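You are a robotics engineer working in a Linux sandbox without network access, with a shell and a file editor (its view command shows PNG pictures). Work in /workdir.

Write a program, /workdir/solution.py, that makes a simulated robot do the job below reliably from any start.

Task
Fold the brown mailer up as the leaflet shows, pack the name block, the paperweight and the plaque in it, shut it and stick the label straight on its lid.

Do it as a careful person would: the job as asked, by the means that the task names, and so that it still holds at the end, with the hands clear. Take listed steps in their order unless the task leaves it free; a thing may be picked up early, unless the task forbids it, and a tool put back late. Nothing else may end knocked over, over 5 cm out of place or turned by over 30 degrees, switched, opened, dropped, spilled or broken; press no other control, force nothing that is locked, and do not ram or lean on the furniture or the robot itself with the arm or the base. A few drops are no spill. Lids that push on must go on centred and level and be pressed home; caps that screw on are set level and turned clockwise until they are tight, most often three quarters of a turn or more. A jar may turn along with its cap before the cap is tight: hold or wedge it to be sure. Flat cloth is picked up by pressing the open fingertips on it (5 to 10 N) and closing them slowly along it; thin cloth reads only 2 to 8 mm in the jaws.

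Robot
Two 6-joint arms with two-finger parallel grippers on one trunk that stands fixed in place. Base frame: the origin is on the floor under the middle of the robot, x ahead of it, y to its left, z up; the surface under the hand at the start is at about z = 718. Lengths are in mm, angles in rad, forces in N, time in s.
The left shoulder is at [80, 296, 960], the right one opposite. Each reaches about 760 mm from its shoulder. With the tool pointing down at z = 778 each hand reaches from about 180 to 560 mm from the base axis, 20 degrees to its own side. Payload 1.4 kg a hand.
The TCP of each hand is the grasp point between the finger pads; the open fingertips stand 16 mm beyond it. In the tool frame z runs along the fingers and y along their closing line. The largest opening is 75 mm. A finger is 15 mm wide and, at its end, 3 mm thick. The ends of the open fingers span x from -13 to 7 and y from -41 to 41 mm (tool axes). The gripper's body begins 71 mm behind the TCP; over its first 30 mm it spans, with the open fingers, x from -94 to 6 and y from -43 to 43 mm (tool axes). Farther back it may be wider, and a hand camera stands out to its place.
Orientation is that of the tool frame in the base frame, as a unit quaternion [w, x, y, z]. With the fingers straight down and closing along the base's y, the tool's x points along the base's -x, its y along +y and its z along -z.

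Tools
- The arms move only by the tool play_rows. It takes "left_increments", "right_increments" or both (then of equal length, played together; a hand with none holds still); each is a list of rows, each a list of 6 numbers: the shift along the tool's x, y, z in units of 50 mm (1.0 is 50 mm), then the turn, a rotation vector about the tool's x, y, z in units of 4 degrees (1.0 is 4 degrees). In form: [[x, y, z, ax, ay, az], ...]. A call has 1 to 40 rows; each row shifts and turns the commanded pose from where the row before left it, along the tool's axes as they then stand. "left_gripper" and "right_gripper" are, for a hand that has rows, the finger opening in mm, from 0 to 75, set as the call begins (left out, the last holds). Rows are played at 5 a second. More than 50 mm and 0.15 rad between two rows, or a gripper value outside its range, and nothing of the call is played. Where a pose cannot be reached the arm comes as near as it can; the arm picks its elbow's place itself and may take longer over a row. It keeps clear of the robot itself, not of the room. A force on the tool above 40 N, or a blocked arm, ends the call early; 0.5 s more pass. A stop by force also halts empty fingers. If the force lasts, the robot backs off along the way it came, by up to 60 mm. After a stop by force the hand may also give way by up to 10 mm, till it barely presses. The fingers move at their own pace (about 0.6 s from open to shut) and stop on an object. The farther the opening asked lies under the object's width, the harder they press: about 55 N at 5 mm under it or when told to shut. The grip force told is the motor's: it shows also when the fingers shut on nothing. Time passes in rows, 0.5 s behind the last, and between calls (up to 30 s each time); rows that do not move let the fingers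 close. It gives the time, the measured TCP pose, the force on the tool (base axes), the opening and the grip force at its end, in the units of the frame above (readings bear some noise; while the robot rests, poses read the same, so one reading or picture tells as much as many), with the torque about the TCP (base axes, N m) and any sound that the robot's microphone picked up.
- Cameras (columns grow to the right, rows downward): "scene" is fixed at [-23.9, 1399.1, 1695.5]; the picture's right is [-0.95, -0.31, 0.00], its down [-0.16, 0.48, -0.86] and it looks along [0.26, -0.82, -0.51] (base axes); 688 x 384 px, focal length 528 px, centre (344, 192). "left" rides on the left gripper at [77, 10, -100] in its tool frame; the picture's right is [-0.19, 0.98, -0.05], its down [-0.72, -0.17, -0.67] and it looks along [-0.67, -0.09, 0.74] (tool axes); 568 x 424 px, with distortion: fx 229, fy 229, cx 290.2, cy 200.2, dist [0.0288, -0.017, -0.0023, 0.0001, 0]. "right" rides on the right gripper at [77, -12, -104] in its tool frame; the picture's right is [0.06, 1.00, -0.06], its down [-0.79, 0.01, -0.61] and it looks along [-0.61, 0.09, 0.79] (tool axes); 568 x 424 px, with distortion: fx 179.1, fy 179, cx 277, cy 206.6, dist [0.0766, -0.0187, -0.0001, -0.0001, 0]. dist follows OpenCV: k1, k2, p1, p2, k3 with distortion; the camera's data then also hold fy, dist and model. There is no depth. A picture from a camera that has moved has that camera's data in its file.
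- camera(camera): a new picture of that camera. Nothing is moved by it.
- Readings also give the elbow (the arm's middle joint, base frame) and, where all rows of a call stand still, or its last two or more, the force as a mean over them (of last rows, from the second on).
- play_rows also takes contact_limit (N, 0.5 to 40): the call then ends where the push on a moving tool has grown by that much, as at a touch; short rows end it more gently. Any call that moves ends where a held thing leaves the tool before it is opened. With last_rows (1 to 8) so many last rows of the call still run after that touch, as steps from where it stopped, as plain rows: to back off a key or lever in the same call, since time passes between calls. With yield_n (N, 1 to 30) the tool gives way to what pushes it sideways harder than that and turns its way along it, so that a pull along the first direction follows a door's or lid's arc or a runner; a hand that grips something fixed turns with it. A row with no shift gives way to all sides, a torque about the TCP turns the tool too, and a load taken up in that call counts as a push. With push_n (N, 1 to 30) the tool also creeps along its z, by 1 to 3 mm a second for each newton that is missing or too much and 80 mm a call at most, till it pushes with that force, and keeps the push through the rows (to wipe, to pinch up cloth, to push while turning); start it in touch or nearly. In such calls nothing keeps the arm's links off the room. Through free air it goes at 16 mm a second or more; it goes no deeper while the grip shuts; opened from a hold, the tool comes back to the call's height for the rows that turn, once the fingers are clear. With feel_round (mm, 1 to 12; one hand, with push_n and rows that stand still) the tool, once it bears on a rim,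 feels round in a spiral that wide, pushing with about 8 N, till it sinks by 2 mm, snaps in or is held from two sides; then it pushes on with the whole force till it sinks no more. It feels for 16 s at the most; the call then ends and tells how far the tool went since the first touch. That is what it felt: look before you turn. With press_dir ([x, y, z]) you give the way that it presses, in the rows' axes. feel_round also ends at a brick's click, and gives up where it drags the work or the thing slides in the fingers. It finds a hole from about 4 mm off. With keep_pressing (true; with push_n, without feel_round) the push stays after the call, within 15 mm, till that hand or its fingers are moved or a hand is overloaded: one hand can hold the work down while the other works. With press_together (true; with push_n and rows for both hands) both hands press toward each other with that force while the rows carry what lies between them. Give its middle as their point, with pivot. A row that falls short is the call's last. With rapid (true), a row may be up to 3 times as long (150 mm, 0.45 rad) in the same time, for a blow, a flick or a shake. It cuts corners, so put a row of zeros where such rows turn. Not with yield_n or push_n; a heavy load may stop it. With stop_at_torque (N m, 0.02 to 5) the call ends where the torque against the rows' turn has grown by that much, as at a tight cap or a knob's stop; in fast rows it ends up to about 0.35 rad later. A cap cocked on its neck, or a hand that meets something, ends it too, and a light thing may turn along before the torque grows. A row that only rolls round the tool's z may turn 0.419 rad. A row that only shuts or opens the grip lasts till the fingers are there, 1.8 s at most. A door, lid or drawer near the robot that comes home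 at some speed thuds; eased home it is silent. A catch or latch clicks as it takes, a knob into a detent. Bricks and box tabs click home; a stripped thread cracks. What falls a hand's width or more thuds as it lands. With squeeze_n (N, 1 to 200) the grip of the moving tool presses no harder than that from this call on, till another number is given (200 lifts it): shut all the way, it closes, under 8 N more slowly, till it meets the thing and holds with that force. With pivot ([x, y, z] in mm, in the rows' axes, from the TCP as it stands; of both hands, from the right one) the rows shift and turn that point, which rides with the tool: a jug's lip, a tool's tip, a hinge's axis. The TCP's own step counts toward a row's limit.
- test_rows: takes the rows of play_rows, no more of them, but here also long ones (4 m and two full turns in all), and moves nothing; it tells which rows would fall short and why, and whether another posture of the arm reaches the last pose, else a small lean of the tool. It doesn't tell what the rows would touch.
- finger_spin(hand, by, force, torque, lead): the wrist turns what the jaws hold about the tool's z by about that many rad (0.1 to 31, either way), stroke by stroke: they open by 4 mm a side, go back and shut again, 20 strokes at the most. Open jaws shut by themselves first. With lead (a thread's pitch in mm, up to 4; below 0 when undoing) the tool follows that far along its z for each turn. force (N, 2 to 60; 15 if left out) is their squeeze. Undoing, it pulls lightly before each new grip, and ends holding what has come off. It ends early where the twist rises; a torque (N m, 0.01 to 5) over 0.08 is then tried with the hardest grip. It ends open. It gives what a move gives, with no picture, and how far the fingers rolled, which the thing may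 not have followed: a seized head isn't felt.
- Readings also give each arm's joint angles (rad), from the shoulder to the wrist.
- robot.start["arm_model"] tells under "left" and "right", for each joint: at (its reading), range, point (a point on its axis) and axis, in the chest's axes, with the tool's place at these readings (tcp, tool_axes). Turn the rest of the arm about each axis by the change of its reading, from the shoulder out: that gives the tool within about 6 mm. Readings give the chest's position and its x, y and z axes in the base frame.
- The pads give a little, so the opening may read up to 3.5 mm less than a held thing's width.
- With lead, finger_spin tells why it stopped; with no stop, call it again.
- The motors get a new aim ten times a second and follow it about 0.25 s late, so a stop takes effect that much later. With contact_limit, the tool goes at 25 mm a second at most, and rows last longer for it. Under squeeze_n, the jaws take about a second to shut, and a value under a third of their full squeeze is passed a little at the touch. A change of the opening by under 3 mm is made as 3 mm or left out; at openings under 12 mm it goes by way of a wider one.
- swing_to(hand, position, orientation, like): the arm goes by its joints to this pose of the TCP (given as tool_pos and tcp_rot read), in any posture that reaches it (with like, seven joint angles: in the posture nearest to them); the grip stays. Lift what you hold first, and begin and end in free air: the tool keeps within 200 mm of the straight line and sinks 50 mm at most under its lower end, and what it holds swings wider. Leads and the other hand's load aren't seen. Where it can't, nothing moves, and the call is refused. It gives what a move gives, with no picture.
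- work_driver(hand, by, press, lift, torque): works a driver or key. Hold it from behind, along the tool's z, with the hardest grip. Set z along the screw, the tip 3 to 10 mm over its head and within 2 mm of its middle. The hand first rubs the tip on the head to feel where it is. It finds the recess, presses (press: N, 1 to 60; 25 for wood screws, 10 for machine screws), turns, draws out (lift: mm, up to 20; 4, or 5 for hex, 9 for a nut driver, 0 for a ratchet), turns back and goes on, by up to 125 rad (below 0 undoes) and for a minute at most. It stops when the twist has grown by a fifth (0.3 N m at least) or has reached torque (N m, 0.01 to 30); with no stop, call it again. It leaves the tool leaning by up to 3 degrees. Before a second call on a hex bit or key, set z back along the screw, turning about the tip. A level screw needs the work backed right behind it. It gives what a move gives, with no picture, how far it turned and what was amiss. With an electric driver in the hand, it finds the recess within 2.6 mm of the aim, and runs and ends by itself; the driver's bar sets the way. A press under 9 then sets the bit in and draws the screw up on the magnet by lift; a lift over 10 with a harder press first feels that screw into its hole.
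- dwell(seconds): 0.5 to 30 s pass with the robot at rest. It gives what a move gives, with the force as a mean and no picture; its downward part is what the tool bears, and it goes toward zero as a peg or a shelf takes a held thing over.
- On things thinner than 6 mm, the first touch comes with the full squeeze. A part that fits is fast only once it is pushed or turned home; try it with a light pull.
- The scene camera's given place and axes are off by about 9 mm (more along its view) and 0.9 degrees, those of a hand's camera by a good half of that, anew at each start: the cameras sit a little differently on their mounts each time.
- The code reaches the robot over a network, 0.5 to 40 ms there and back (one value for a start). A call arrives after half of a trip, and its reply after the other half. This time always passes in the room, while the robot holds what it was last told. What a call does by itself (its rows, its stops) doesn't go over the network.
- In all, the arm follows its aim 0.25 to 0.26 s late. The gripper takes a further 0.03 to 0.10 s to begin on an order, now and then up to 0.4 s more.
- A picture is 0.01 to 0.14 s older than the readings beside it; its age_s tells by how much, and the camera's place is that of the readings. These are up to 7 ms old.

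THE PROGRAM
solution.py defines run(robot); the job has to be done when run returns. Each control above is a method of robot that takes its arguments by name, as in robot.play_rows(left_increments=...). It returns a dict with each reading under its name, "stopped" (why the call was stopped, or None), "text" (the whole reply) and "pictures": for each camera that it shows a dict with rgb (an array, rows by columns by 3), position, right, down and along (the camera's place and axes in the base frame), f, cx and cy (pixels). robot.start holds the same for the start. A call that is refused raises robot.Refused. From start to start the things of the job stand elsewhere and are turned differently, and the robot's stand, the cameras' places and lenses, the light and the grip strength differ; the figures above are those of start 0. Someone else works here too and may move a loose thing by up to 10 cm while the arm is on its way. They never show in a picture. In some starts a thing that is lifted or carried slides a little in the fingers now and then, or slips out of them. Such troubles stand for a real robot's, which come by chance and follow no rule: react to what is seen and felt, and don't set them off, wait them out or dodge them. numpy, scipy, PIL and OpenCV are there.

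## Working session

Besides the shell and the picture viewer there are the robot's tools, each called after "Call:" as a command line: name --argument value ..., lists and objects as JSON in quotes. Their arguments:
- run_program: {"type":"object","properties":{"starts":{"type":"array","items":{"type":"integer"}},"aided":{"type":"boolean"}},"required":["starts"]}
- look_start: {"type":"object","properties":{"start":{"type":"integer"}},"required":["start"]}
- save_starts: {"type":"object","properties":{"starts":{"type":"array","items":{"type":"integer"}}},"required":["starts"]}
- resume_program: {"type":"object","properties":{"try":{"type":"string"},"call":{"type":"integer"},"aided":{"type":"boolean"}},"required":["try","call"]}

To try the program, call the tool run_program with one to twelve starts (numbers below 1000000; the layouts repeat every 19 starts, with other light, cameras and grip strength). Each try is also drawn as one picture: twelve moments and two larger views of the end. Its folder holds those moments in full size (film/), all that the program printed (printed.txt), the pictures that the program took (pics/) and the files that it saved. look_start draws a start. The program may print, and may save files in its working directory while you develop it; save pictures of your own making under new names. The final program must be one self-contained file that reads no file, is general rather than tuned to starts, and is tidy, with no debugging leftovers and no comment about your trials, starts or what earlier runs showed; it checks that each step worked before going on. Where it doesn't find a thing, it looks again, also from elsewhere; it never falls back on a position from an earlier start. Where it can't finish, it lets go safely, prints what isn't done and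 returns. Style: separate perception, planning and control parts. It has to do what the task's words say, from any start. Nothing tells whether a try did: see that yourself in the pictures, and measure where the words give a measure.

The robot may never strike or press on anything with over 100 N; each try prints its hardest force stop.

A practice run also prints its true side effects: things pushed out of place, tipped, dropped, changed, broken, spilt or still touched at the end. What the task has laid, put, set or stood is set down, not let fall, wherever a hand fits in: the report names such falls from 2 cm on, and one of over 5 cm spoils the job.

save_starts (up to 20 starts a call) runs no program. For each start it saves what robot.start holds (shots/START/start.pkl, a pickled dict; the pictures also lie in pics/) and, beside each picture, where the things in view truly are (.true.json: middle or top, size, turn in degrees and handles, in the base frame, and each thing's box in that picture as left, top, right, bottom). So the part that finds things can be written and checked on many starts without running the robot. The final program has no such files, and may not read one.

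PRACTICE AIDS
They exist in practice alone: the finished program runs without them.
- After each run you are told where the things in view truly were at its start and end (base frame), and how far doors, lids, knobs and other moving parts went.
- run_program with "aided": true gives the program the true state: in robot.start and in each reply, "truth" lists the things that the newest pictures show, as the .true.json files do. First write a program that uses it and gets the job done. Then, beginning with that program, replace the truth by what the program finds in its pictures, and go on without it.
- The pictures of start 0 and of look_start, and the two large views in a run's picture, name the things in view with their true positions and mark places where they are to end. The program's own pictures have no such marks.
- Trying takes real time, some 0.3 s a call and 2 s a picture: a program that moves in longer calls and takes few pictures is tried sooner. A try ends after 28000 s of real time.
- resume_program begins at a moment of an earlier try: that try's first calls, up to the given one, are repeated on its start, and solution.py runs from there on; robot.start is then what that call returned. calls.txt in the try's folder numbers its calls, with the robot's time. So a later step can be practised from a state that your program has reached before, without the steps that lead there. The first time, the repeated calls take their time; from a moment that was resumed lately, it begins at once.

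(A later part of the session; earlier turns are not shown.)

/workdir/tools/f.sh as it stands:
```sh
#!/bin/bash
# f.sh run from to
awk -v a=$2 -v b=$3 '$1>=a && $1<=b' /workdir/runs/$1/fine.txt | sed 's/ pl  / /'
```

```bash
cd /workdir && cat src/planner.py src/loads.py; cat tools/devjob.py tools/full.py tools/build.py
```

```text
from steps import *

# ======================================================================================================
# Planning: where the mailer has to lie for each step, and how it gets there
# ======================================================================================================

PLACES = grid(np.arange(220, 561, 20), np.arange(-260, 321, 20), np.arange(-180, 180, 10))
PLACE_STEP, PLACE_UNITS = PLACES[1, 1, 1] - PLACES[0, 0, 0], np.array([1, 1, 200 * DEG])
NEIGHBOURS = grid(*[(-1, 0, 1)] * 3)
STRIDES = norm(NEIGHBOURS * PLACE_STEP * PLACE_UNITS)
LID_ACTIONS = fold_back, bend_wing, crimp_wing, bend_tuck, shut_lid
AMPLE, MOVE_COST, NEVER = 20, 200, 1e6


class Ghost:
    """Stands in for a hand, and only notes where an action would take it."""

    def __init__(self, angles):
        self.angles, self.track, self.gap = angles, [], 0

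    def reach(self, key, gap=None):
        self.go(key, gap=gap)

    def go(self, *keys, gap=None, **_):
        self.gap = self.gap if gap is None else gap
        self.track += [(key, self.gap) for key in keys]

    def grip(self, *_):
        self.gap = 0

    def miss(self):
        return np.zeros(3)

    def __getattr__(self, _):
        return lambda *_: None


def rehearse(role, angles):
    """The keys of a role that differ enough to need a check each, with the fingers' gap; the last one first."""
    ghost = Ghost(angles if role.mirror > 0 else swap_sides(angles))
    role.act(ghost)
    traits = np.array([np.r_[apply(key.pose, [fingertip(), -WRIST_TO_TCP]).ravel(), 4 * key.force, gap]
                       for key, gap in ghost.track])
    chosen = [len(traits) - 1]
    while (distance := norm(traits[:, None] - traits[chosen]).min(1)).max() > 35:
        chosen.append(distance.argmax())
    return [ghost.track[i] for i in chosen]


def open_lid(angles):
    """The lid with its flaps as solids in the mailer's frame, while it stands up."""
    if angles.get('back', 0) < 60 or angles['lid'] > 60:
        return []
    return [panel for name, panel in zip(NAMES, panel_solids(np.eye(4), angles)) if hangs_on(name, 'lid')]


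def nearest_cell(place):
    offsets = PLACES - place
    offsets[..., 2] = wrap(offsets[..., 2])
    return np.unravel_index(norm(offsets * PLACE_UNITS).argmin(), PLACES.shape[:3])


def descend(start, cost, toll):
    """The path of places along which the cost falls most steeply."""
    cell, moves = nearest_cell(start), NEIGHBOURS.reshape(-1, 3).astype(int)
    path = [np.r_[PLACES[cell][:2], start[2] + wrap(PLACES[cell][2] - start[2])]]
    while True:
        around = (cell + moves) % cost.shape
        onward = (cost + toll)[tuple(around.T)] + STRIDES.ravel()
        if onward.min() > cost[cell] + .01:
            break
        cell = tuple(around[onward.argmin()])
        path.append(path[-1] + moves[onward.argmin()] * PLACE_STEP)
    path = np.array([start, *path[1:-1], path[-1]])
    path[1:-1] = (path[:-2] + path[1:-1] + path[2:]) / 3
    return resample(path, norm(np.diff(path, axis=0) * PLACE_UNITS), 12)


def alike(name, places):
    """For each place of an item, those that can't be told from it."""
    return places[..., None, :] + np.outer(np.arange(0, 360, 180 if ITEMS[name].corner_count == 4 else 20), Z)


class Planner:
    def __init__(self, scene):
        self.scene, self.belief = scene, scene.belief
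        self.known_maps = {}

    def role_ease(self, role, angles, origins, solids=None):
        """The room to spare (mm; below 0: impossible) for a role at many origins, and its postures there."""
        ease, postures, orders = np.full(len(origins), float(AMPLE)), [], []
        for key, gap in rehearse(role, angles):
            live, (q, asked) = ease > 0, np.zeros((2, len(origins), 6))
            T, force = placed(key, origins[live], role.mirror)
            q[live], margin = inverse(role.hand, T)
            asked[live] = loaded(role.hand, q[live], force) - self.belief.joint_errors(role.hand)
            margin = np.minimum(margin, np.minimum(asked - LIMITS[0], LIMITS[1] - asked)[live].min(-1) - .03)
            tips = apply(T, [fingertip()])[:, 0]
            borne = np.where(tips[:, 2] < self.belief.table + 5, self.scene.over_table(tips) - 8 - gap / 2, AMPLE)
            ease[live] = np.min([ease[live], 150 * margin, borne], 0)
            postures.append((q, gap))
            orders.append(asked)
        lid = [] if role.action in LID_ACTIONS else open_lid(angles)
        for (q, gap), asked in zip(postures, orders):
            live = ease > 0
            centres, radii = balls(role.hand, q[live], gap)
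            above = (centres[..., 2] - radii)[:, 2 * len(FINGER_BALLS):].min(-1) - self.belief.table
            ease[live] = np.min([ease[live], clearance(centres, radii, solids or self.scene.fixtures()) - 5, 3 * above,
                                 clearance(*balls(role.hand, asked[live], gap), TRUNK) - 6,
                                 clearance(apply(np.linalg.inv(origins[live]), centres), radii, lid) + 10], 0)
        return ease, postures

    def way_eases(self, ways, angles, origins, enough=np.inf):
        """The room to spare for each way (one role, or a worker and a holder) at each origin."""
        known = {role: self.role_ease(role, angles, origins) for role in {role for way in ways for role in way}}
        eases = np.array([np.min([known[role][0] for role in way], 0) for way in ways])
        served = np.zeros(len(origins), bool)
        for ease, (worker, *holders) in zip(eases, ways):
            ease[served] = 0
            for holder, (q, gap) in product(holders, known[worker][1]):
                live, (held, held_gap) = ease > 0, known[holder][1][0]
                if live.any():
                    distance = apart(balls(worker.hand, q[live], gap), balls(holder.hand, held[live], held_gap))
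                    ease[live] = np.minimum(ease[live], 3 * distance)
            served |= ease > enough
        return eases

    def best_way(self, ways, tried):
        """The easiest way as things stand now, or None; ways that have been tried count for less."""
        eases = self.way_eases(ways, self.belief.angles, self.belief.box[None])[:, 0]
        merit = np.where(eases > 0, np.minimum(eases, 6 + eases / 10) - [risk_of(way) + 2 * tried[way] for way in ways], -NEVER)
        return ways[merit.argmax()] if eases.max() > 0 else None

    def mailer_rim(self, places, angles):
        points = folded(panel_frames(np.eye(4), angles), EDGE_PANEL, EDGE_POINT)[EDGE_BEYOND < 0]
        return apply(level(places, self.belief.box[2, 3]), points[::4])

    def maps(self, step, angles):
        """For all places: the mailer's distance from fixtures and from falling, and the step's least risk."""
        if step.name not in self.known_maps:
            boxes = level(PLACES, self.belief.box[2, 3])
            room = np.minimum(clearance(self.mailer_rim(PLACES, angles), 0, self.scene.fixtures()),
                              self.scene.over_table(apply(boxes, corners(np.array([150, 90, 0])))).min(-1))
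            ways, risk = sorted(step.ways, key=risk_of), np.full(room.shape, NEVER)
            eases = self.way_eases(ways, angles, boxes[room > 10], 6).T
            risks = [risk_of(way) for way in ways] + 8 * (6 - eases).clip(0)
            risk[room > 10] = np.where(eases > 1, risks, NEVER).min(1)
            self.known_maps[step.name] = room, risk
        return self.known_maps[step.name]

    def itinerary(self, steps):
        """Paths for the mailer: one to a place that suits the first step, then those that later steps need."""
        angles, stages = self.belief.angles, []
        self.known_maps.pop(steps[0].name, None)
        for step in steps:
            stages.append((*self.maps(step, angles), MOVE_COST * (5 if angles['lid'] > 60 else 1)))
            angles = {**angles, **step.result}
        if stages[0][1].min() == NEVER:
            raise Setback(f'there is no room to {steps[0].name}')
        rim_points = self.mailer_rim(PLACES, self.belief.angles)
        crowding = sum(clearance(rim_points, 0, [item]) < 15 for item in self.scene.item_solids())
        ahead, tables = np.zeros(PLACES.shape[:3]), []
        for room, risk, move_cost in reversed(stages):
            doubt = 1 - ndimage.uniform_filter((risk < 12) * 1., 3, mode=('constant', 'constant', 'wrap'))
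            there = ahead + 20 * risk + 300 * doubt + 2 * np.clip(35 - room, 0, None)
            toll = 25 * crowding + 10 * np.clip(20 - room, 0, None) + 1
            toll[[0, -1]] = toll[:, [0, -1]] = NEVER
            via = there
            for _ in range(40):
                via = np.minimum(via, ndimage.grey_erosion(via + toll, structure=-STRIDES, mode='wrap'))
            ahead = np.minimum(there, via + move_cost) - there.min()
            tables.insert(0, (via, toll, there > via + move_cost))
        place, paths = self.belief.state[PLACE], []
        for cost, toll, worth_moving in tables:
            if not paths or worth_moving[nearest_cell(place)]:
                paths.append(descend(place, cost, toll))
                place = paths[-1][-1]
        return paths

    def best_handle(self, path, tried, busy):
        """The number and role of the hold that gets the mailer farthest along a path, and that part of it."""
        boxes, angles = level(path, self.belief.box[2, 3]), self.belief.angles
        options = []
        for number, handle in enumerate(handles(angles)):
            ease = self.role_ease(handle.role, angles, boxes)[0]
            count = np.r_[ease > 3, False].argmin()
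            if count > 1 and handle.role.hand not in busy:
                tips = placed(rehearse(handle.role, angles)[0][0], boxes[:count], handle.role.mirror).pose[:, :3, 3]
                twist = handle.drag * abs(np.diff(path[:count, 2])) * DEG
                grip = np.minimum(1, (norm(np.diff(tips, axis=0)) + 1) / (twist + 1)).sum()
                options.append((grip * .6 ** tried[number] + ease[:count].min() / AMPLE, number, handle, count))
        if not options:
            raise Setback('neither hand can move the mailer')
        _, number, handle, count = max(options, key=lambda option: option[0])
        return number, handle.role, path[:count]

    def items_in_the_way(self, way, path):
        """The loose things that the hands or the mailer would touch."""
        angles, boxes = self.belief.angles, level(path, self.belief.box[2, 3])
        swept = [balls(role.hand, q, gap) for role in way for q, gap in self.role_ease(role, angles, boxes)[1]]
        names = []
        for name, item in zip(self.scene.items, self.scene.item_solids()):
            distances = clearance(self.mailer_rim(path, angles), 0, [item])
            if distances.min() < min(distances[0] - 5, 8) or min(clearance(*arm, [item]).min() for arm in swept) < 5:
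                names.append(name)
        return names

    def pick_eases(self, name, putter, places):
        """The room to spare for taking or leaving an item at some places, held as a role that sets it down."""
        solids = (self.scene.fixtures() + self.scene.item_solids(but=name)
                  + [panel for panel in panel_solids(self.belief.box, self.belief.angles)
                     if panel[0][2, 3] > self.belief.table + 8])
        origins = level(places.reshape(-1, 3), self.belief.table)
        picker = Role(putter.hand, 1, pick_up, putter.arguments[0])
        return self.role_ease(picker, {}, origins, solids)[0].reshape(places.shape[:-1])

    def best_pick(self, name, putters):
        """Of some roles that set an item down, the one for which it is easiest to get, and its place; or None."""
        places = alike(name, self.scene.items[name])
        eases = np.array([self.pick_eases(name, putter, places) for putter in putters])
        putter, place = np.unravel_index(eases.argmax(), eases.shape)
        return (putters[putter], places[place]) if eases.max() > 1 else None

    def distance_from_mailer(self, spots, places):
        shadow = folded(panel_frames(np.eye(4), self.belief.angles), FACE_PANEL, FACE_POINT)[::3]
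        return spatial.KDTree(apply(level(places, 0), shadow)[..., :2].reshape(-1, 2)).query(spots[:, :2])[0]

    def best_parking(self, name, packers, paths):
        """A role that puts an item aside, and the places from and to which it takes it; or None.

        The new place is clear of the first path; if it can be, also of the others, and handy for a packer."""
        spots = self.scene.spots(25)
        spots = np.c_[spots, np.full(len(spots), self.belief.table + 10)]
        others = self.scene.fixtures() + self.scene.item_solids(but=name)
        spots = spots[np.min([self.scene.over_table(spots), clearance(spots[:, None], 0, others),
                              self.distance_from_mailer(spots, paths[0])], 0) > 55]
        places = spots[:, None] * [1, 1, 0] + np.outer(np.arange(0, 360, 20), Z)
        starts = alike(name, self.scene.items[name])
        handy = np.max([self.pick_eases(name, packer, places) for packer in packers], 0).clip(0, 12)
        handy = np.max([np.roll(handy, round(yaw / 20), 1) for yaw in (starts - starts[0])[:, 2]], 0)
        merit = (self.distance_from_mailer(spots, np.vstack(paths))[:, None].clip(0, 170) + 6 * handy
                 + clearance(spots[:, None], 0, others)[:, None].clip(0, 120) / 2
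                 - norm((places - starts[0])[..., :2]) / 10)
        options = []
        for putter in parking_roles(name):
            taking = self.pick_eases(name, putter, starts)
            if taking.max() > 1 and (leaving := self.pick_eases(name, putter, places)).max(initial=0) > 6:
                worth = np.where(leaving > 6, merit + 2 * leaving, -NEVER) + 5 * taking.max() - 10 * putter.risk
                options.append((worth.max(), putter, starts[taking.argmax()], places.reshape(-1, 3)[worth.argmax()]))
            if len(options) == 8:
                break
        return max(options, key=lambda option: option[0])[1:] if options else None

    def peelings(self):
        """For each hand, swing and camera side that allow it, the role that takes the label off its feeder."""
        origin, solids = self.scene.label_frame[None], self.scene.fixtures(False)
        eases = {role: self.role_ease(role, {}, origin, solids)[0][0] for hand in HANDS
                 for role in roles(hand, 1, peel_label, (0, 20, -20, 35, 45), (1, -1), (27, 17, 37, 47, 55))}
        enough = np.clip(max(eases.values()) - 2, 0, 8)
        return {label_hold(role): role for role in reversed(eases) if eases[role] > enough}
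from folds import *

# ======================================================================================================
# Control: what a hand does with an item or the label, in that thing's frame or the mailer's
# ======================================================================================================

Grasp = namedtuple('Grasp', 'key width toward')
TIP_HEIGHT = 3
LABEL_SPOT = np.array([20, 0, 54.5])


def item_grasp(name, toward, camera, tilt, end=0, lean=0):
    """A grasp in the middle of an item, or near one of its ends (1 or -1)."""
    width, length = (abs(heading(azimuth)) @ ITEMS[name].size for azimuth in (toward, toward + 90))
    point = end * (length / 2 - 10) * heading(toward + 90) + (TIP_HEIGHT + abs(tilt) / 15 + abs(lean) / 2) * Z
    return Grasp(at(point, across(toward, lean, camera, tilt)), width, toward)


def pick_up(hand, grasp):
    touching = raised(grasp.key, -TIP_HEIGHT)
    hand.reach(raised(grasp.key, 50), min(grasp.width + 28, 75))
    hand.look()
    hand.go(raised(grasp.key, 24))
    hand.look()
    touch(hand, touching, 6)
    hand.expect(hand.miss()[2] < 9, 'a finger came down on something')
    hand.go(touching, grasp.key)
    hand.grip(200, 12, grasp.width + 8)
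    hand.go(raised(grasp.key, 25), step=12)


def set_down(hand, grasp, spot, lean):
    """With a lean, the item comes down on one edge and tips flat as the fingers open."""
    edge = spot + grasp.width / 2 * heading(grasp.toward)
    key = Key(about(edge, heading(grasp.toward + 90), lean) @ shift(*spot) @ grasp.key.pose)
    above = Key(shift(*(64 * Z + lean * heading(grasp.toward) if spot[2] else 25 * Z)) @ key.pose)
    hand.reach(above)
    hand.go(raised(key, 16), step=15)
    touch(hand, key, 4)
    hand.expect(norm(hand.miss()) < 22, 'the thing does not go down')
    hand.go(key)
    hand.expect(hand.holds(), 'the thing has slipped from the fingers')
    hand.release(grasp.width + 12)
    hand.go(above)


def label_key(y, z, slope, swing, camera):
    """A key at the label's near end, with a finger above it and one below."""
    return at((0, y, z), turn(0, -slope * DEG) @ turn(2, swing * DEG) @ axes(Y, camera * X))


def peel_label(hand, swing, camera, slope):
    key = label_key(-27, -2, slope, swing, camera)
    before = Key(shift(26 * np.tan(swing * DEG), -26, 5) @ key.pose)
    hand.reach(raised(before, 30), 22)
    hand.look()
    hand.go(before, key, step=10, hold=1)
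    hand.grip(200, -2, 3)
    hand.go(*(label_key(y, z, slope + z / 6, swing, camera) for y, z in ((-32, 8), (-39, 20), (-44, 40), (-44, 80))),
            step=6)


def on_lid(key):
    return Key(shift(*LABEL_SPOT) @ key.pose)


def lay_label(hand, swing, camera, slope):
    """Sets the label's far end on the lid, and lowers its near end in an arc about that."""
    arc = [on_lid(label_key(39 - 67 * np.cos(angle), 67 * np.sin(angle), slope, swing, camera))
           for angle in np.linspace(slope + 3, 5, 6) * DEG]
    hand.reach(raised(arc[0], 22))
    hand.look()
    hand.go(*arc, step=6, hold=1)


def let_label_go(hand, swing, camera, slope):
    first, *others = (on_lid(label_key(y, z, slope, swing, camera))
                      for y, z in ((-25, 12), (-32, 12), (-46, 15), (-55, 18), (-62, 30)))
    hand.go(first, gap=12, hold=3)
    hand.go(*others, step=4)


def press_label(hand, R):
    pin(hand, LABEL_SPOT + 22 * Y, R, 7)


def smooth_label(hand, R):
    hand.reach(at(LABEL_SPOT + 30 * Z, R), 0)
    hand.look()
    for x, y in ((0, 0), (-8, 14), (-18, 30), (18, 30), (8, -14), (18, -30), (-18, -30)):
        key = at(LABEL_SPOT + [x, y, 0], R)
        touch(hand, key, 7)
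        hand.go(key, raised(key, 12))
"""development only: runs the job with logging; AID replaces the inspection's result by the truth"""
import sys; sys.path.insert(0,'/workdir/tools')
from harness import *
from job import *
import traceback
I=lambda p:str(np.round(p).astype(int).tolist()).replace(' ','')
AB={n:''.join(w[0] for w in n.split()) for n in HINGES}
def true_frame(t): return level([*t['centre'][:2],t['yaw']],t['centre'][2])
def main(robot,AID=False,resume=None,until=None,patch=None,most=None,split=()):
    spy=Spy(robot); job=Job(spy); b=spy.belief=job.belief; eyes,arms,sc=job.eyes,job.arms,job.scene; D={'G':np.eye(4),'last':{}}; t0=time.time(); out=[]
    def tangles(): return {n:spy.truth[n]['now'] for n in HINGES if n in spy.truth}
    def tbox(): return D['G']@true_frame(spy.truth['brown mailer'])
    def err():
        if 'brown mailer' not in spy.truth: return ''
        e=place_of(inv(tbox())@b.box); a=tangles()
        return f"err{I(np.r_[e,b.box[2,3]-tbox()[2,3]])} "+' '.join(f'{AB[n]}{b.angles[n]-a[n]:+.0f}' for n in a if abs(b.angles[n]-a[n])>(9 if n[-3:] in('top','ner') else 5))
    def state():
        a=tangles() or b.angles; m=spy.truth.get('brown mailer'); o=' '.join(f'{AB[n]}{v:.0f}' for n,v in a.items() if abs(v-D['last'].get(n,0))>1.5); D['last'].update({n:v for n,v in a.items() if abs(v-D['last'].get(n,0))>1.5})
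        return (I([*m['centre'][:2],m['yaw']])+(f" tilt{m['tilt']}" if m['tilt'] else '') if m else I(b.state[PLACE]))+' '+o
    def wrapm(obj,name,pre=None,post=None):
        f=getattr(obj,name)
        def g(*a,**k):
            if pre: pre(*a,**k)
            try: r=f(*a,**k)
            except Setback as e:
                if not hasattr(e,'seen'): e.seen=1; spy.log('!!',spy.n,str(e)[:60],'@',' '.join(f'{x.name}:{x.lineno}' for x in traceback.extract_tb(e.__traceback__)[1:] if x.name not in('g','act','go','play'))); out.append(f'!{spy.n} {str(e)[:40]}')
                raise
            if post: post(r,*a,**k)
            return r
        setattr(obj,name,g)
    def tag(t): return lambda *a,**k: setattr(spy,'tag',t+' '+job.steps[0].name)
    def truth_in():
        T=tbox(); b.reset(PLACE,place_of(T),(1.5,1.5,.5))
        for n,v in tangles().items(): b.reset([FOLDS[HINGES.index(n)]],v,1 if abs(v)>1 else .1)
    def inspected(r,*a,**k):
        e='' if AID else err()
        if AID: truth_in()
        spy.log('  =',spy.n,f"t{spy.r['clock']:.0f}",state(),e)
    def surveyed(r):
        if 'brown mailer' in spy.truth: D['G']=b.box@inv(true_frame(spy.truth['brown mailer']))
        spy.log('survey',spy.n,state(),I(b.state[PLACE]),'feeder',I(sc.feeder),*[n[:3]+I(p)+ierr(n) for n,p in sc.items.items()])
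    def ierr(n):
        if n not in spy.truth: return ''
        e=sc.items[n]-place_of(D['G']@true_frame(spy.truth[n])); e[2]=wrap(e[2],180)*(n!='paperweight'); return 'e'+I(e)
    def inbox(n):
        if n not in spy.truth: return ''
        T=inv(true_frame(spy.truth['brown mailer']))@true_frame(spy.truth[n]); return f"{n[:3]}{I(np.r_[T[:3,3],place_of(T)[2],spy.truth[n]['tilt']])}"
    def save(step):
        pickle.dump((b.state,b.covariance,{k:v for k,v in vars(sc).items() if k!='belief'},{k:getattr(arms,k) for k in('command','goal','lag')},len(job.steps),D,spy.truth,spy.n),open(f'at{spy.n}.pkl','wb'))
        spy.log('STEP',23-len(job.steps),step.name,'@',spy.n); out.append(f'{23-len(job.steps)}')
        if until and until in step.name: raise KeyboardInterrupt
    def desc(way): return ' + '.join(f"{r.hand[0]}{r.mirror:+d} {r.action.__name__}{[a for a in r.arguments if np.isscalar(a)]} r{r.risk}" for r in way)
    wrapm(eyes,'inspect',tag('inspect'),inspected); wrapm(eyes,'survey',tag('survey'),surveyed)
    wrapm(eyes,'glance',tag('glance'),lambda r,h:spy.log('   glance',spy.n,h[0],err()))
    os.makedirs('meant',exist_ok=True); wrapm(b,'track_mailer',lambda v,m,d:pickle.dump(m,open('meant/%04d.pkl'%spy.n,'wb')),lambda r,v,m,d:r or spy.log('!!',spy.n,'lost',d,len(v)))
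    wrapm(eyes,'locate_item',tag('item')); wrapm(eyes,'locate_label',tag('label'))
    wrapm(eyes,'spot_item',None,lambda r,n,*a:spy.log('   spot',spy.n,n,r is not None,I(sc.items[n]),ierr(n)))
    wrapm(job,'complete',save); wrapm(job,'advance'); wrapm(job,'fold',lambda w:(spy.log('  fold',spy.n,desc(w)),out.append('.')))
    wrapm(eyes,'spot_label',None,lambda r,h,T,a:spy.log('   label',spy.n,r is not None and I(np.r_[place_of(inv(T)@r),r[2,3]-T[2,3]])))
    wrapm(job,'stick_label',lambda w:spy.log('  label',spy.n,desc(w)))
    wrapm(job,'carry',lambda n,p,pl,d:spy.log('  carry',spy.n,n,p.hand[0],I(pl),'>',I(place_of(d))),lambda r,n,*a:spy.log('   put',spy.n,inbox(n)))
    wrapm(job.planner,'best_handle',None,lambda r,p,t,b:(spy.log('  move',spy.n,desc([r[1]]),I(r[1].arguments[0]),I(r[2][-1]),f'{len(r[2])}/{len(p)}'),out.append('m')))
    def after(name,kw):
        m=spy.truth.get('brown mailer'); M=inv(tbox()) if m else inv(b.box); a=tangles(); o=''
        for h in HANDS:
            if h+'_increments' in kw:
                r=Reading(spy.r,h); tip=apply(M@b.tool(r),fingertip()); o+=f" {h[0]}{I(tip)} d{I(tip-apply(M@arms.goal[h].pose,fingertip()))} F{I(M[:3,:3]@r.force)} g{r.gap:.0f}"+(f"/{spy.r[h+'_gripper_force']:.0f}" if abs(spy.r[h+'_gripper_force'])>1.5 and r.gap>.8 else '')
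        cur={**a,**({'x':m['centre'][0],'y':m['centre'][1],'yaw':m['yaw'],'tilt':m['tilt']} if m else {})}; L=D.setdefault('fine',{})
        ch={n:v for n,v in cur.items() if abs(v-L.get(n,0))>1.5}; L.update(ch)
        print(spy.n,name[:2],o,*[f'{AB.get(n,n)}{v:.0f}' for n,v in ch.items()],file=fine,flush=True)
    fine=open('fine.txt','w'); spy.after=after
    if most:
        import job as J; J.MOST_TRIES=most
    play0=arms.play
    def play(stops,step=25,hold=0,**o):
        names=[f.name for f in traceback.extract_stack()]
        if not any(n in split for n in names[-3:]): return play0(stops,step,hold,**o)
        k=max(1,len(stops)//4)
        for i in range(0,len(stops),k): play0(stops[i:i+k],step,hold*(i+k>=len(stops)),**o)
    arms.play=play
    if patch: patch(job,spy,locals())
    try:
        if resume:
            st,cov,scv,av,n,D0,tr,spy.n=pickle.load(open('/workdir/runs/'+resume+'.pkl','rb')); b.state,b.covariance=st,cov; vars(sc).update(scv); vars(arms).update(av); D.update(D0); spy.truth={**tr,**spy.truth}
            job.peelings=job.planner.peelings(); job.steps=job_steps(job.peelings)[-n-(int(resume[:3])<108):]
            while job.steps: job.complete(job.steps[0]); del job.steps[0]
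        else: job.do()
        job.steps=[Step('end',*[0]*4)]; out.append('DONE')
    except Setback as e: out.append(f'STOP {e}')
    except KeyboardInterrupt: pass
    except Exception: spy.log(traceback.format_exc()); out.append('CRASH '+traceback.format_exc()[-300:])
    for h in HANDS:
        with suppress(Setback): arms.park(h)
    D['last']={}; end=' '.join([state(),*map(inbox,[*ITEMS,'label'])]); spy.log('END',' '.join(out),end,f"n{spy.n} sim{spy.r['clock']:.0f} real{time.time()-t0:.0f}")
import sys; sys.path.insert(0,'/workdir/tools')
from devjob import main
def run(robot): main(robot,most=3)
"""concatenates src into one self-contained file"""
import re,sys
ORDER='geometry arm mailer sight shape belief things route motion hands folds loads steps planner job'.split()
HEAD='''"""Folds the mailer, packs the three things in it, shuts it and sticks the label on its lid.

Perception keeps one estimate of the arms' errors and of the mailer's place and folds, and finds the other
things. Control takes the soft arms to true poses and knows each action of a hand. Planning picks for each
step the hands, their postures and the mailer's place on the table. The job goes through the steps, looks at
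the outcome of each, and repeats it where needed.
"""
'''
parts=[re.sub(r'\Afrom \w+ import \*\n+','',open(f'/workdir/src/{m}.py').read()).strip('\n') for m in ORDER]
text=HEAD+'\n\n\n'.join(parts)+'\n'
out=sys.argv[1] if len(sys.argv)>1 else '/workdir/solution.py'
open(out,'w').write(text); compile(text,out,'exec')
import ast,collections
names=collections.Counter(n.name for n in ast.parse(text).body if hasattr(n,'name'))
print(len(text.splitlines()),'lines; long:',sum(len(l)>120 for l in text.splitlines()),'dups:',[n for n,c in names.items() if c>1])
```

```bash
cd /workdir && for r in runs/127_start*; do echo $r; sed -n '/STEP 15/,/STEP 21/p' $r/log.txt | grep -E "^  =|!!" | cut -c1-90 | sed 's/err.*//' | tr '\n' '|'; echo; done; ls runs/127_start63/at* runs/127_start70/at* | tr '\n' ' '
```

```text
runs/127_start58

runs/127_start63
!! 903 the lid does not go down @ fold:83 shut_lid:345 expect:241|
runs/127_start64

runs/127_start67

runs/127_start68

runs/127_start70
!! 1071 could not crimp the left wing: it does not stay as it should @ complete:46|
runs/127_start63/at226.pkl runs/127_start63/at269.pkl runs/127_start63/at297.pkl runs/127_start63/at349.pkl runs/127_start63/at377.pkl runs/127_start63/at404.pkl runs/127_start63/at431.pkl runs/127_start63/at44.pkl runs/127_start63/at466.pkl runs/127_start63/at500.pkl runs/127_start63/at560.pkl runs/127_start63/at603.pkl runs/127_start63/at636.pkl runs/127_start63/at668.pkl runs/127_start63/at700.pkl runs/127_start63/at734.pkl runs/127_start63/at767.pkl runs/127_start63/at824.pkl runs/127_start63/at859.pkl runs/127_start63/at892.pkl runs/127_start63/at937.pkl runs/127_start63/at973.pkl runs/127_start70/at232.pkl runs/127_start70/at293.pkl runs/127_start70/at322.pkl runs/127_start70/at376.pkl runs/127_start70/at404.pkl runs/127_start70/at431.pkl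 runs/127_start70/at44.pkl runs/127_start70/at458.pkl runs/127_start70/at528.pkl runs/127_start70/at562.pkl runs/127_start70/at645.pkl runs/127_start70/at688.pkl runs/127_start70/at721.pkl runs/127_start70/at753.pkl runs/127_start70/at785.pkl runs/127_start70/at843.pkl runs/127_start70/at909.pkl runs/127_start70/at966.pkl 
```

```bash
cd /workdir && for r in runs/127_start*; do echo $r; sed -n '/STEP 15/,/STEP 21/p' $r/log.txt | grep -E "^=" | sed 's/err.*//; s/.*\] //' | tr '\n' '|'; echo; done; tail -40 runs/127_start70/log.txt | cut -c1-120
```

```text
runs/127_start58
f90 b90 rw54 |l-23 rw91 ||lw55 |lw94 li93 |l-19 t60 ri91 |b91 l91 t88 |
runs/127_start63
rw54 |b90 l-16 rw92 li87 ||lw54 |f90 lw88 |t60 ri91 |l13 t58 |l91 t88 |
runs/127_start64
rw54 |l-13 rw92 li85 ||lw55 |lw92 |t59 ri88 |b91 l91 t88 |
runs/127_start67
f90 b90 rw54 |l-15 rw96 ||lw55 |lw90 |t59 |b91 l91 t88 |
runs/127_start68
f90 rw54 li90 |b91 l-21 rw92 ||lw55 |lw92 |l-19 t60 |l91 t88 |
runs/127_start70
|f90 b90 rw55 |l-27 rw57 |rw87 ||lw54 |l-21 ri90 lw35 |lw31 |l-18 |
= 809 t1952 [304,144,-99] err[1,0,0,0]
fold 809 r+1 bend_wing[50] r0 + l-1 grip_wall[9] r0
glance 813 l err[1,0,0,0]
glance 819 r err[1,-1,0,-1]
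= 843 t2032 [305,144,-99] f90 b90 rw55 err[1,0,0,0]
STEP 16 crimp the right wing @ 843
fold 843 r+1 crimp_wing[55] r1 + l-1 grip_wall[9] r0
glance 847 l err[1,0,0,0]
glance 853 r err[2,-1,1,-1]
= 876 t2112 [309,149,-97] l-27 rw57 err[1,0,0,0]
fold 876 r+1 crimp_wing[55] r1 + l-1 grip_wall[9] r1
glance 880 l err[1,0,0,0]
glance 886 r err[1,2,1,0]
= 909 t2191 [311,153,-95] rw87 err[1,0,0,0]
STEP 17 bend the left wing @ 909
move 909 l-1 grip_wall[0] r0 [30,-53,27] [340,120,-70] 10/10
glance 913 l err[1,0,0,0]
= 933 t2242 [341,121,-70] err[0,-1,0,0]
fold 933 l-1 bend_wing[50] r0 + r+1 grip_wall[9] r0
glance 936 r err[0,0,0,0]
glance 942 l err[1,-2,-1,-1]
= 966 t2311 [343,121,-69] lw54 err[0,-1,0,0]
STEP 18 crimp the left wing @ 966
fold 966 l-1 crimp_wing[65] r0 + r+1 grip_wall[9] r0
glance 969 r err[0,0,0,0]
glance 975 l err[0,-2,0,-1]
> 977 stopped in row 4 (left hand): the held thing left the tool; the commanded pose is now the measured one
> 981 stopped in row 4 (left hand): the held thing left the tool; the commanded pose is now the measured one
= 1004 t2386 [350,116,-71] l-21 ri90 lw35 err[0,0,0,0]
fold 1004 l-1 crimp_wing[65] r0 + r+1 grip_wall[9] r1
glance 1007 r err[0,0,0,0]
glance 1013 l err[1,-1,0,-1]
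> 1016 stopped in row 4 (left hand): the held thing left the tool; the commanded pose is now the measured one
= 1039 t2465 [354,115,-72] lw31 err[1,-1,0,-1]
fold 1039 l-1 crimp_wing[55] r1 + r+1 grip_wall[9] r0
glance 1042 r err[1,-1,0,-1]
glance 1048 l err[0,-1,0,-1]
= 1071 t2538 [360,110,-75] l-18 err[1,-1,0,-1]
!! 1071 could not crimp the left wing: it does not stay as it should @ complete:46
END 1 m m m m m 2 m 3 4 m 5 6 7 8 9 10 m 11 12 13 14 15 m 16 17 m 18 !1071 could not crimp the left wing: it does n STOP
```

```bash
cd /workdir && cat runs/127_start*/fine.txt | grep -oE " g[0-9]/[0-9]+" | cut -d/ -f1 | sort | uniq -c; tools/f.sh 127_start63 893 904 | cut -c1-110; cat tools/ed.py; grep -n "gripping" src/*.py
```

```text
    152  g2
    124  g3
     13  g8
      3  g9
893 r[279,-263,288] d[-1,-2,1] F[2,3,2] g75
894 l[-389,-29,288] d[-1,-2,1] F[0,1,1] g52
895 l[-1,87,209] d[3,0,1] F[-2,-3,1] g52
897 l[-10,20,115] d[-5,8,-6] F[3,2,2] g52 l8 t107
898 l[-8,32,114] d[-3,14,-3] F[3,3,2] g44/51 b91 l-1 t119 x415 y-11 yaw-70
899 l[-8,10,73] d[-1,4,5] F[-1,0,7] g36/4 l41 t137 x400 y-18
900 l[-6,26,85] d[1,30,10] F[-6,2,16] g41/40 l4 t120 x397 y-20
901 l[-11,37,48] d[-1,49,14] F[-7,6,25] g41/40 b89 l38 x402 tilt24
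902 l[-6,47,37] d[6,44,15] F[-1,6,12] g41/40 l51 x389 y-28 yaw-72 tilt39
903 l[-5,41,92] d[-6,-3,-5] F[1,1,-4] g41/39 l-2 x341 y-14 tilt1
904 sw 
def sub(f,a,b,n=1):
    f='/workdir/src/'+f+'.py' if '/' not in f else f
    s=open(f).read(); assert a in s,(f,a); open(f,'w').write(s.replace(a,b) if n==0 else s.replace(a,b,n))
def between(f,a,b,new):
    """replaces from the start of a up to (not including) b; b None: to the end"""
    f='/workdir/src/'+f+'.py' if '/' not in f else f
    s=open(f).read(); i=s.index(a); j=len(s) if b is None else s.index(b,i+1); open(f,'w').write(s[:i]+new+s[j:])
src/hands.py:166:        self.gripping = self.engaged = False
src/hands.py:190:            self.gripping = gap == 0
src/hands.py:198:        return self.gripping and self.arms.reading[self.name].gap > 10
src/hands.py:207:        poses = level(path, 2 * self.gripping) @ inv(level(path[0], 0)) @ held.pose
src/hands.py:214:            rise += 0 if self.gripping else self.excess()
src/hands.py:248:            if self.gripping and self.arms.reading[self.name].gap > 1:
```

```bash
cd /workdir && cat src/arm.py; grep -n "class Reading" -A12 src/*.py | head -20; cat runs/127_start*/fine.txt | grep -oE " g[0-9]+/-?[0-9]+" | awk -F/ '{print int($2/5)*5}' | sort -n | uniq -c | tr '\n' ' '
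```

```text
from geometry import *

# ======================================================================================================
# Model of the robot
# ======================================================================================================

HANDS = ('left', 'right')
SIDE = {'left': 1, 'right': -1}
OTHER = {'left': 'right', 'right': 'left'}
SHOULDER = {hand: np.array([60, 300 * SIDE[hand], 960.]) for hand in HANDS}
LIMITS = np.array([[-2.5, -1.535, .28, -1.535, -1.535, -2.059], [2.5, 2.059, 3.05, 1.535, 1.535, 2.059]])
UPPER_ARM, FOREARM, CRANK, WRIST = 264, np.hypot(60, 245), np.arctan2(60, 245), 74
WRIST_TO_TCP = np.array([44, 0, 166.3])
JOINT_LEVER = np.array([450, 450, 350, 250, 200, 130.])
JOINT_STIFFNESS = np.array([290, 280, 225, 13.2, 13.2, 13.2]) * 1e3
JOINT_LAG = np.array([.002, .002, .002, .009, .009, .009])
FINGER_BALLS = np.array([(1, 1.5, 10, 6), (-6, 2, -4, 11), (-4, 5, -24, 11), (-26, 5, -26, 12),
                         (-8, 10, -50, 15), (-40, 10, -52, 17), (-74, 10, -58, 18)])
HAND_BALLS = np.array([(x, y, -88, 31) for x in (-21, -67) for y in (-20, 20)]
                      + [(-44, 0, -125, 36), (-44, 0, -166, 36), (35, 0, -111, 16), (82, 0, -110, 24)])
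TRUNK = [solid(np.eye(4), (-200, -436, 785), (164, 436, 866)),
         solid(np.eye(4), (0, -370, 860), (125, -235, 1000)),
         solid(np.eye(4), (0, 235, 860), (125, 370, 1000))]


def fingertip(offset=0):
    """A point of the fingers' ends, this far along their closing line."""
    return np.array([1, offset, 16.])


def leaning(toward, by, camera):
    """A tool that points down with its camera toward one azimuth, then leans its wrist toward another."""
    return rot(by * DEG * heading(toward + 90)) @ axes(-Z, heading(camera))


def tool_at(point, R, offset=0):
    return frame(R, point - R @ fingertip(offset))


def forward(hand, q):
    """Tool frames, joint places and joint axes for joint angles."""
    base = turn(2, q[..., 0])
    places = [SHOULDER[hand] + reach * base[..., 0] for reach in (0, 20)]
    for length, pitch in ((UPPER_ARM, q[..., 1]), (FOREARM, q[..., 1] + q[..., 2] - CRANK),
                          (WRIST, q[..., 1:4].sum(-1))):
        link = base @ turn(1, pitch)
        places.append(places[-1] + length * link[..., 2])
    R = link @ turn(0, q[..., 4]) @ turn(2, q[..., 5])
    return (frame(R, places[-1] + R @ WRIST_TO_TCP), np.stack(places + places[-1:], -2),
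            np.stack([base[..., 2]] + 3 * [base[..., 1]] + [link[..., 0], R[..., 2]], -2))


def inverse(hand, T):
    """Joint angles for tool frames, and how far they stay from the limits (below 0: out of reach)."""
    wrist = T[..., :3, 3] - T[..., :3, :3] @ WRIST_TO_TCP - SHOULDER[hand]
    azimuth = np.arctan2(wrist[..., 1], wrist[..., 0])
    R = turn(2, -azimuth) @ T[..., :3, :3]
    pitch = np.arctan2(R[..., 0, 2], R[..., 2, 2]) % (2 * np.pi)
    out, up = norm(wrist[..., :2]) - 20 - WRIST * np.sin(pitch), wrist[..., 2] - WRIST * np.cos(pitch)
    stretch = (out ** 2 + up ** 2 - UPPER_ARM ** 2 - FOREARM ** 2) / (2 * UPPER_ARM * FOREARM)
    bend = np.arccos(np.clip(stretch, -1, 1))
    rise = np.arctan2(out, up) - np.arctan2(FOREARM * np.sin(bend), UPPER_ARM + FOREARM * np.cos(bend))
    q = np.stack([azimuth, rise, bend + CRANK, pitch - rise - bend - CRANK,
                  -np.arcsin(np.clip(R[..., 1, 2], -1, 1)), np.arctan2(R[..., 1, 0], R[..., 1, 1])], -1)
    return q, np.minimum(np.minimum(q - LIMITS[0], LIMITS[1] - q).min(-1), .94 - stretch)


def loaded(hand, q, force):
    """The joint angles to ask for, so that the soft arm rests at q and its fingertips exert the force."""
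    T, places, joint_axes = forward(hand, q)
    tip = T[..., :3, :3] @ fingertip() + T[..., :3, 3]
    return q + dot(np.cross(joint_axes, tip[..., None, :] - places), force[..., None, :]) / JOINT_STIFFNESS


def balls(hand, q, gap):
    """Centres and radii of balls that cover the fingers, the hand and the forearm."""
    T, places, joint_axes = forward(hand, q)
    finger = FINGER_BALLS + [0, gap / 2, 0, 0]
    tool = np.vstack([finger, finger * [1, -1, 1, 1], HAND_BALLS])
    elbow, knuckle, wrist = (places[..., i, :] for i in (2, 3, 4))
    arm = [wrist - 66 * joint_axes[..., 4, :], (wrist + knuckle) / 2 - 34 * joint_axes[..., 4, :]]
    arm += [knuckle + share * (elbow - knuckle) for share in (0, .25, .5, .75, 1)]
    return (np.concatenate([apply(T, tool[:, :3]), np.stack(arm, -2)], -2),
            np.r_[tool[:, 3], 37, 28, 48, 36, 36, 45, 55])


class Reading:
    """What the motors of one arm tell."""

    def __init__(self, reply, hand):
        w, *xyz = reply[hand + '_tcp_rot']
        self.hand = hand
        self.pose = frame(Rotation.from_quat([*xyz, w]).as_matrix(), reply[hand + '_tool_pos'])
        self.joints = inverse(hand, self.pose)[0]
        self.gap = reply[hand + '_finger_gap']
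        self.force = np.array(reply[hand + '_ft_force'])
src/arm.py:87:class Reading:
src/arm.py-88-    """What the motors of one arm tell."""
src/arm.py-89-
src/arm.py-90-    def __init__(self, reply, hand):
src/arm.py-91-        w, *xyz = reply[hand + '_tcp_rot']
src/arm.py-92-        self.hand = hand
src/arm.py-93-        self.pose = frame(Rotation.from_quat([*xyz, w]).as_matrix(), reply[hand + '_tool_pos'])
src/arm.py-94-        self.joints = inverse(hand, self.pose)[0]
src/arm.py-95-        self.gap = reply[hand + '_finger_gap']
src/arm.py-96-        self.force = np.array(reply[hand + '_ft_force'])
    104 0      46 5       1 10      35 20       2 25      27 30     151 35       9 40       8 45     141 50     124 55      45 60 
```

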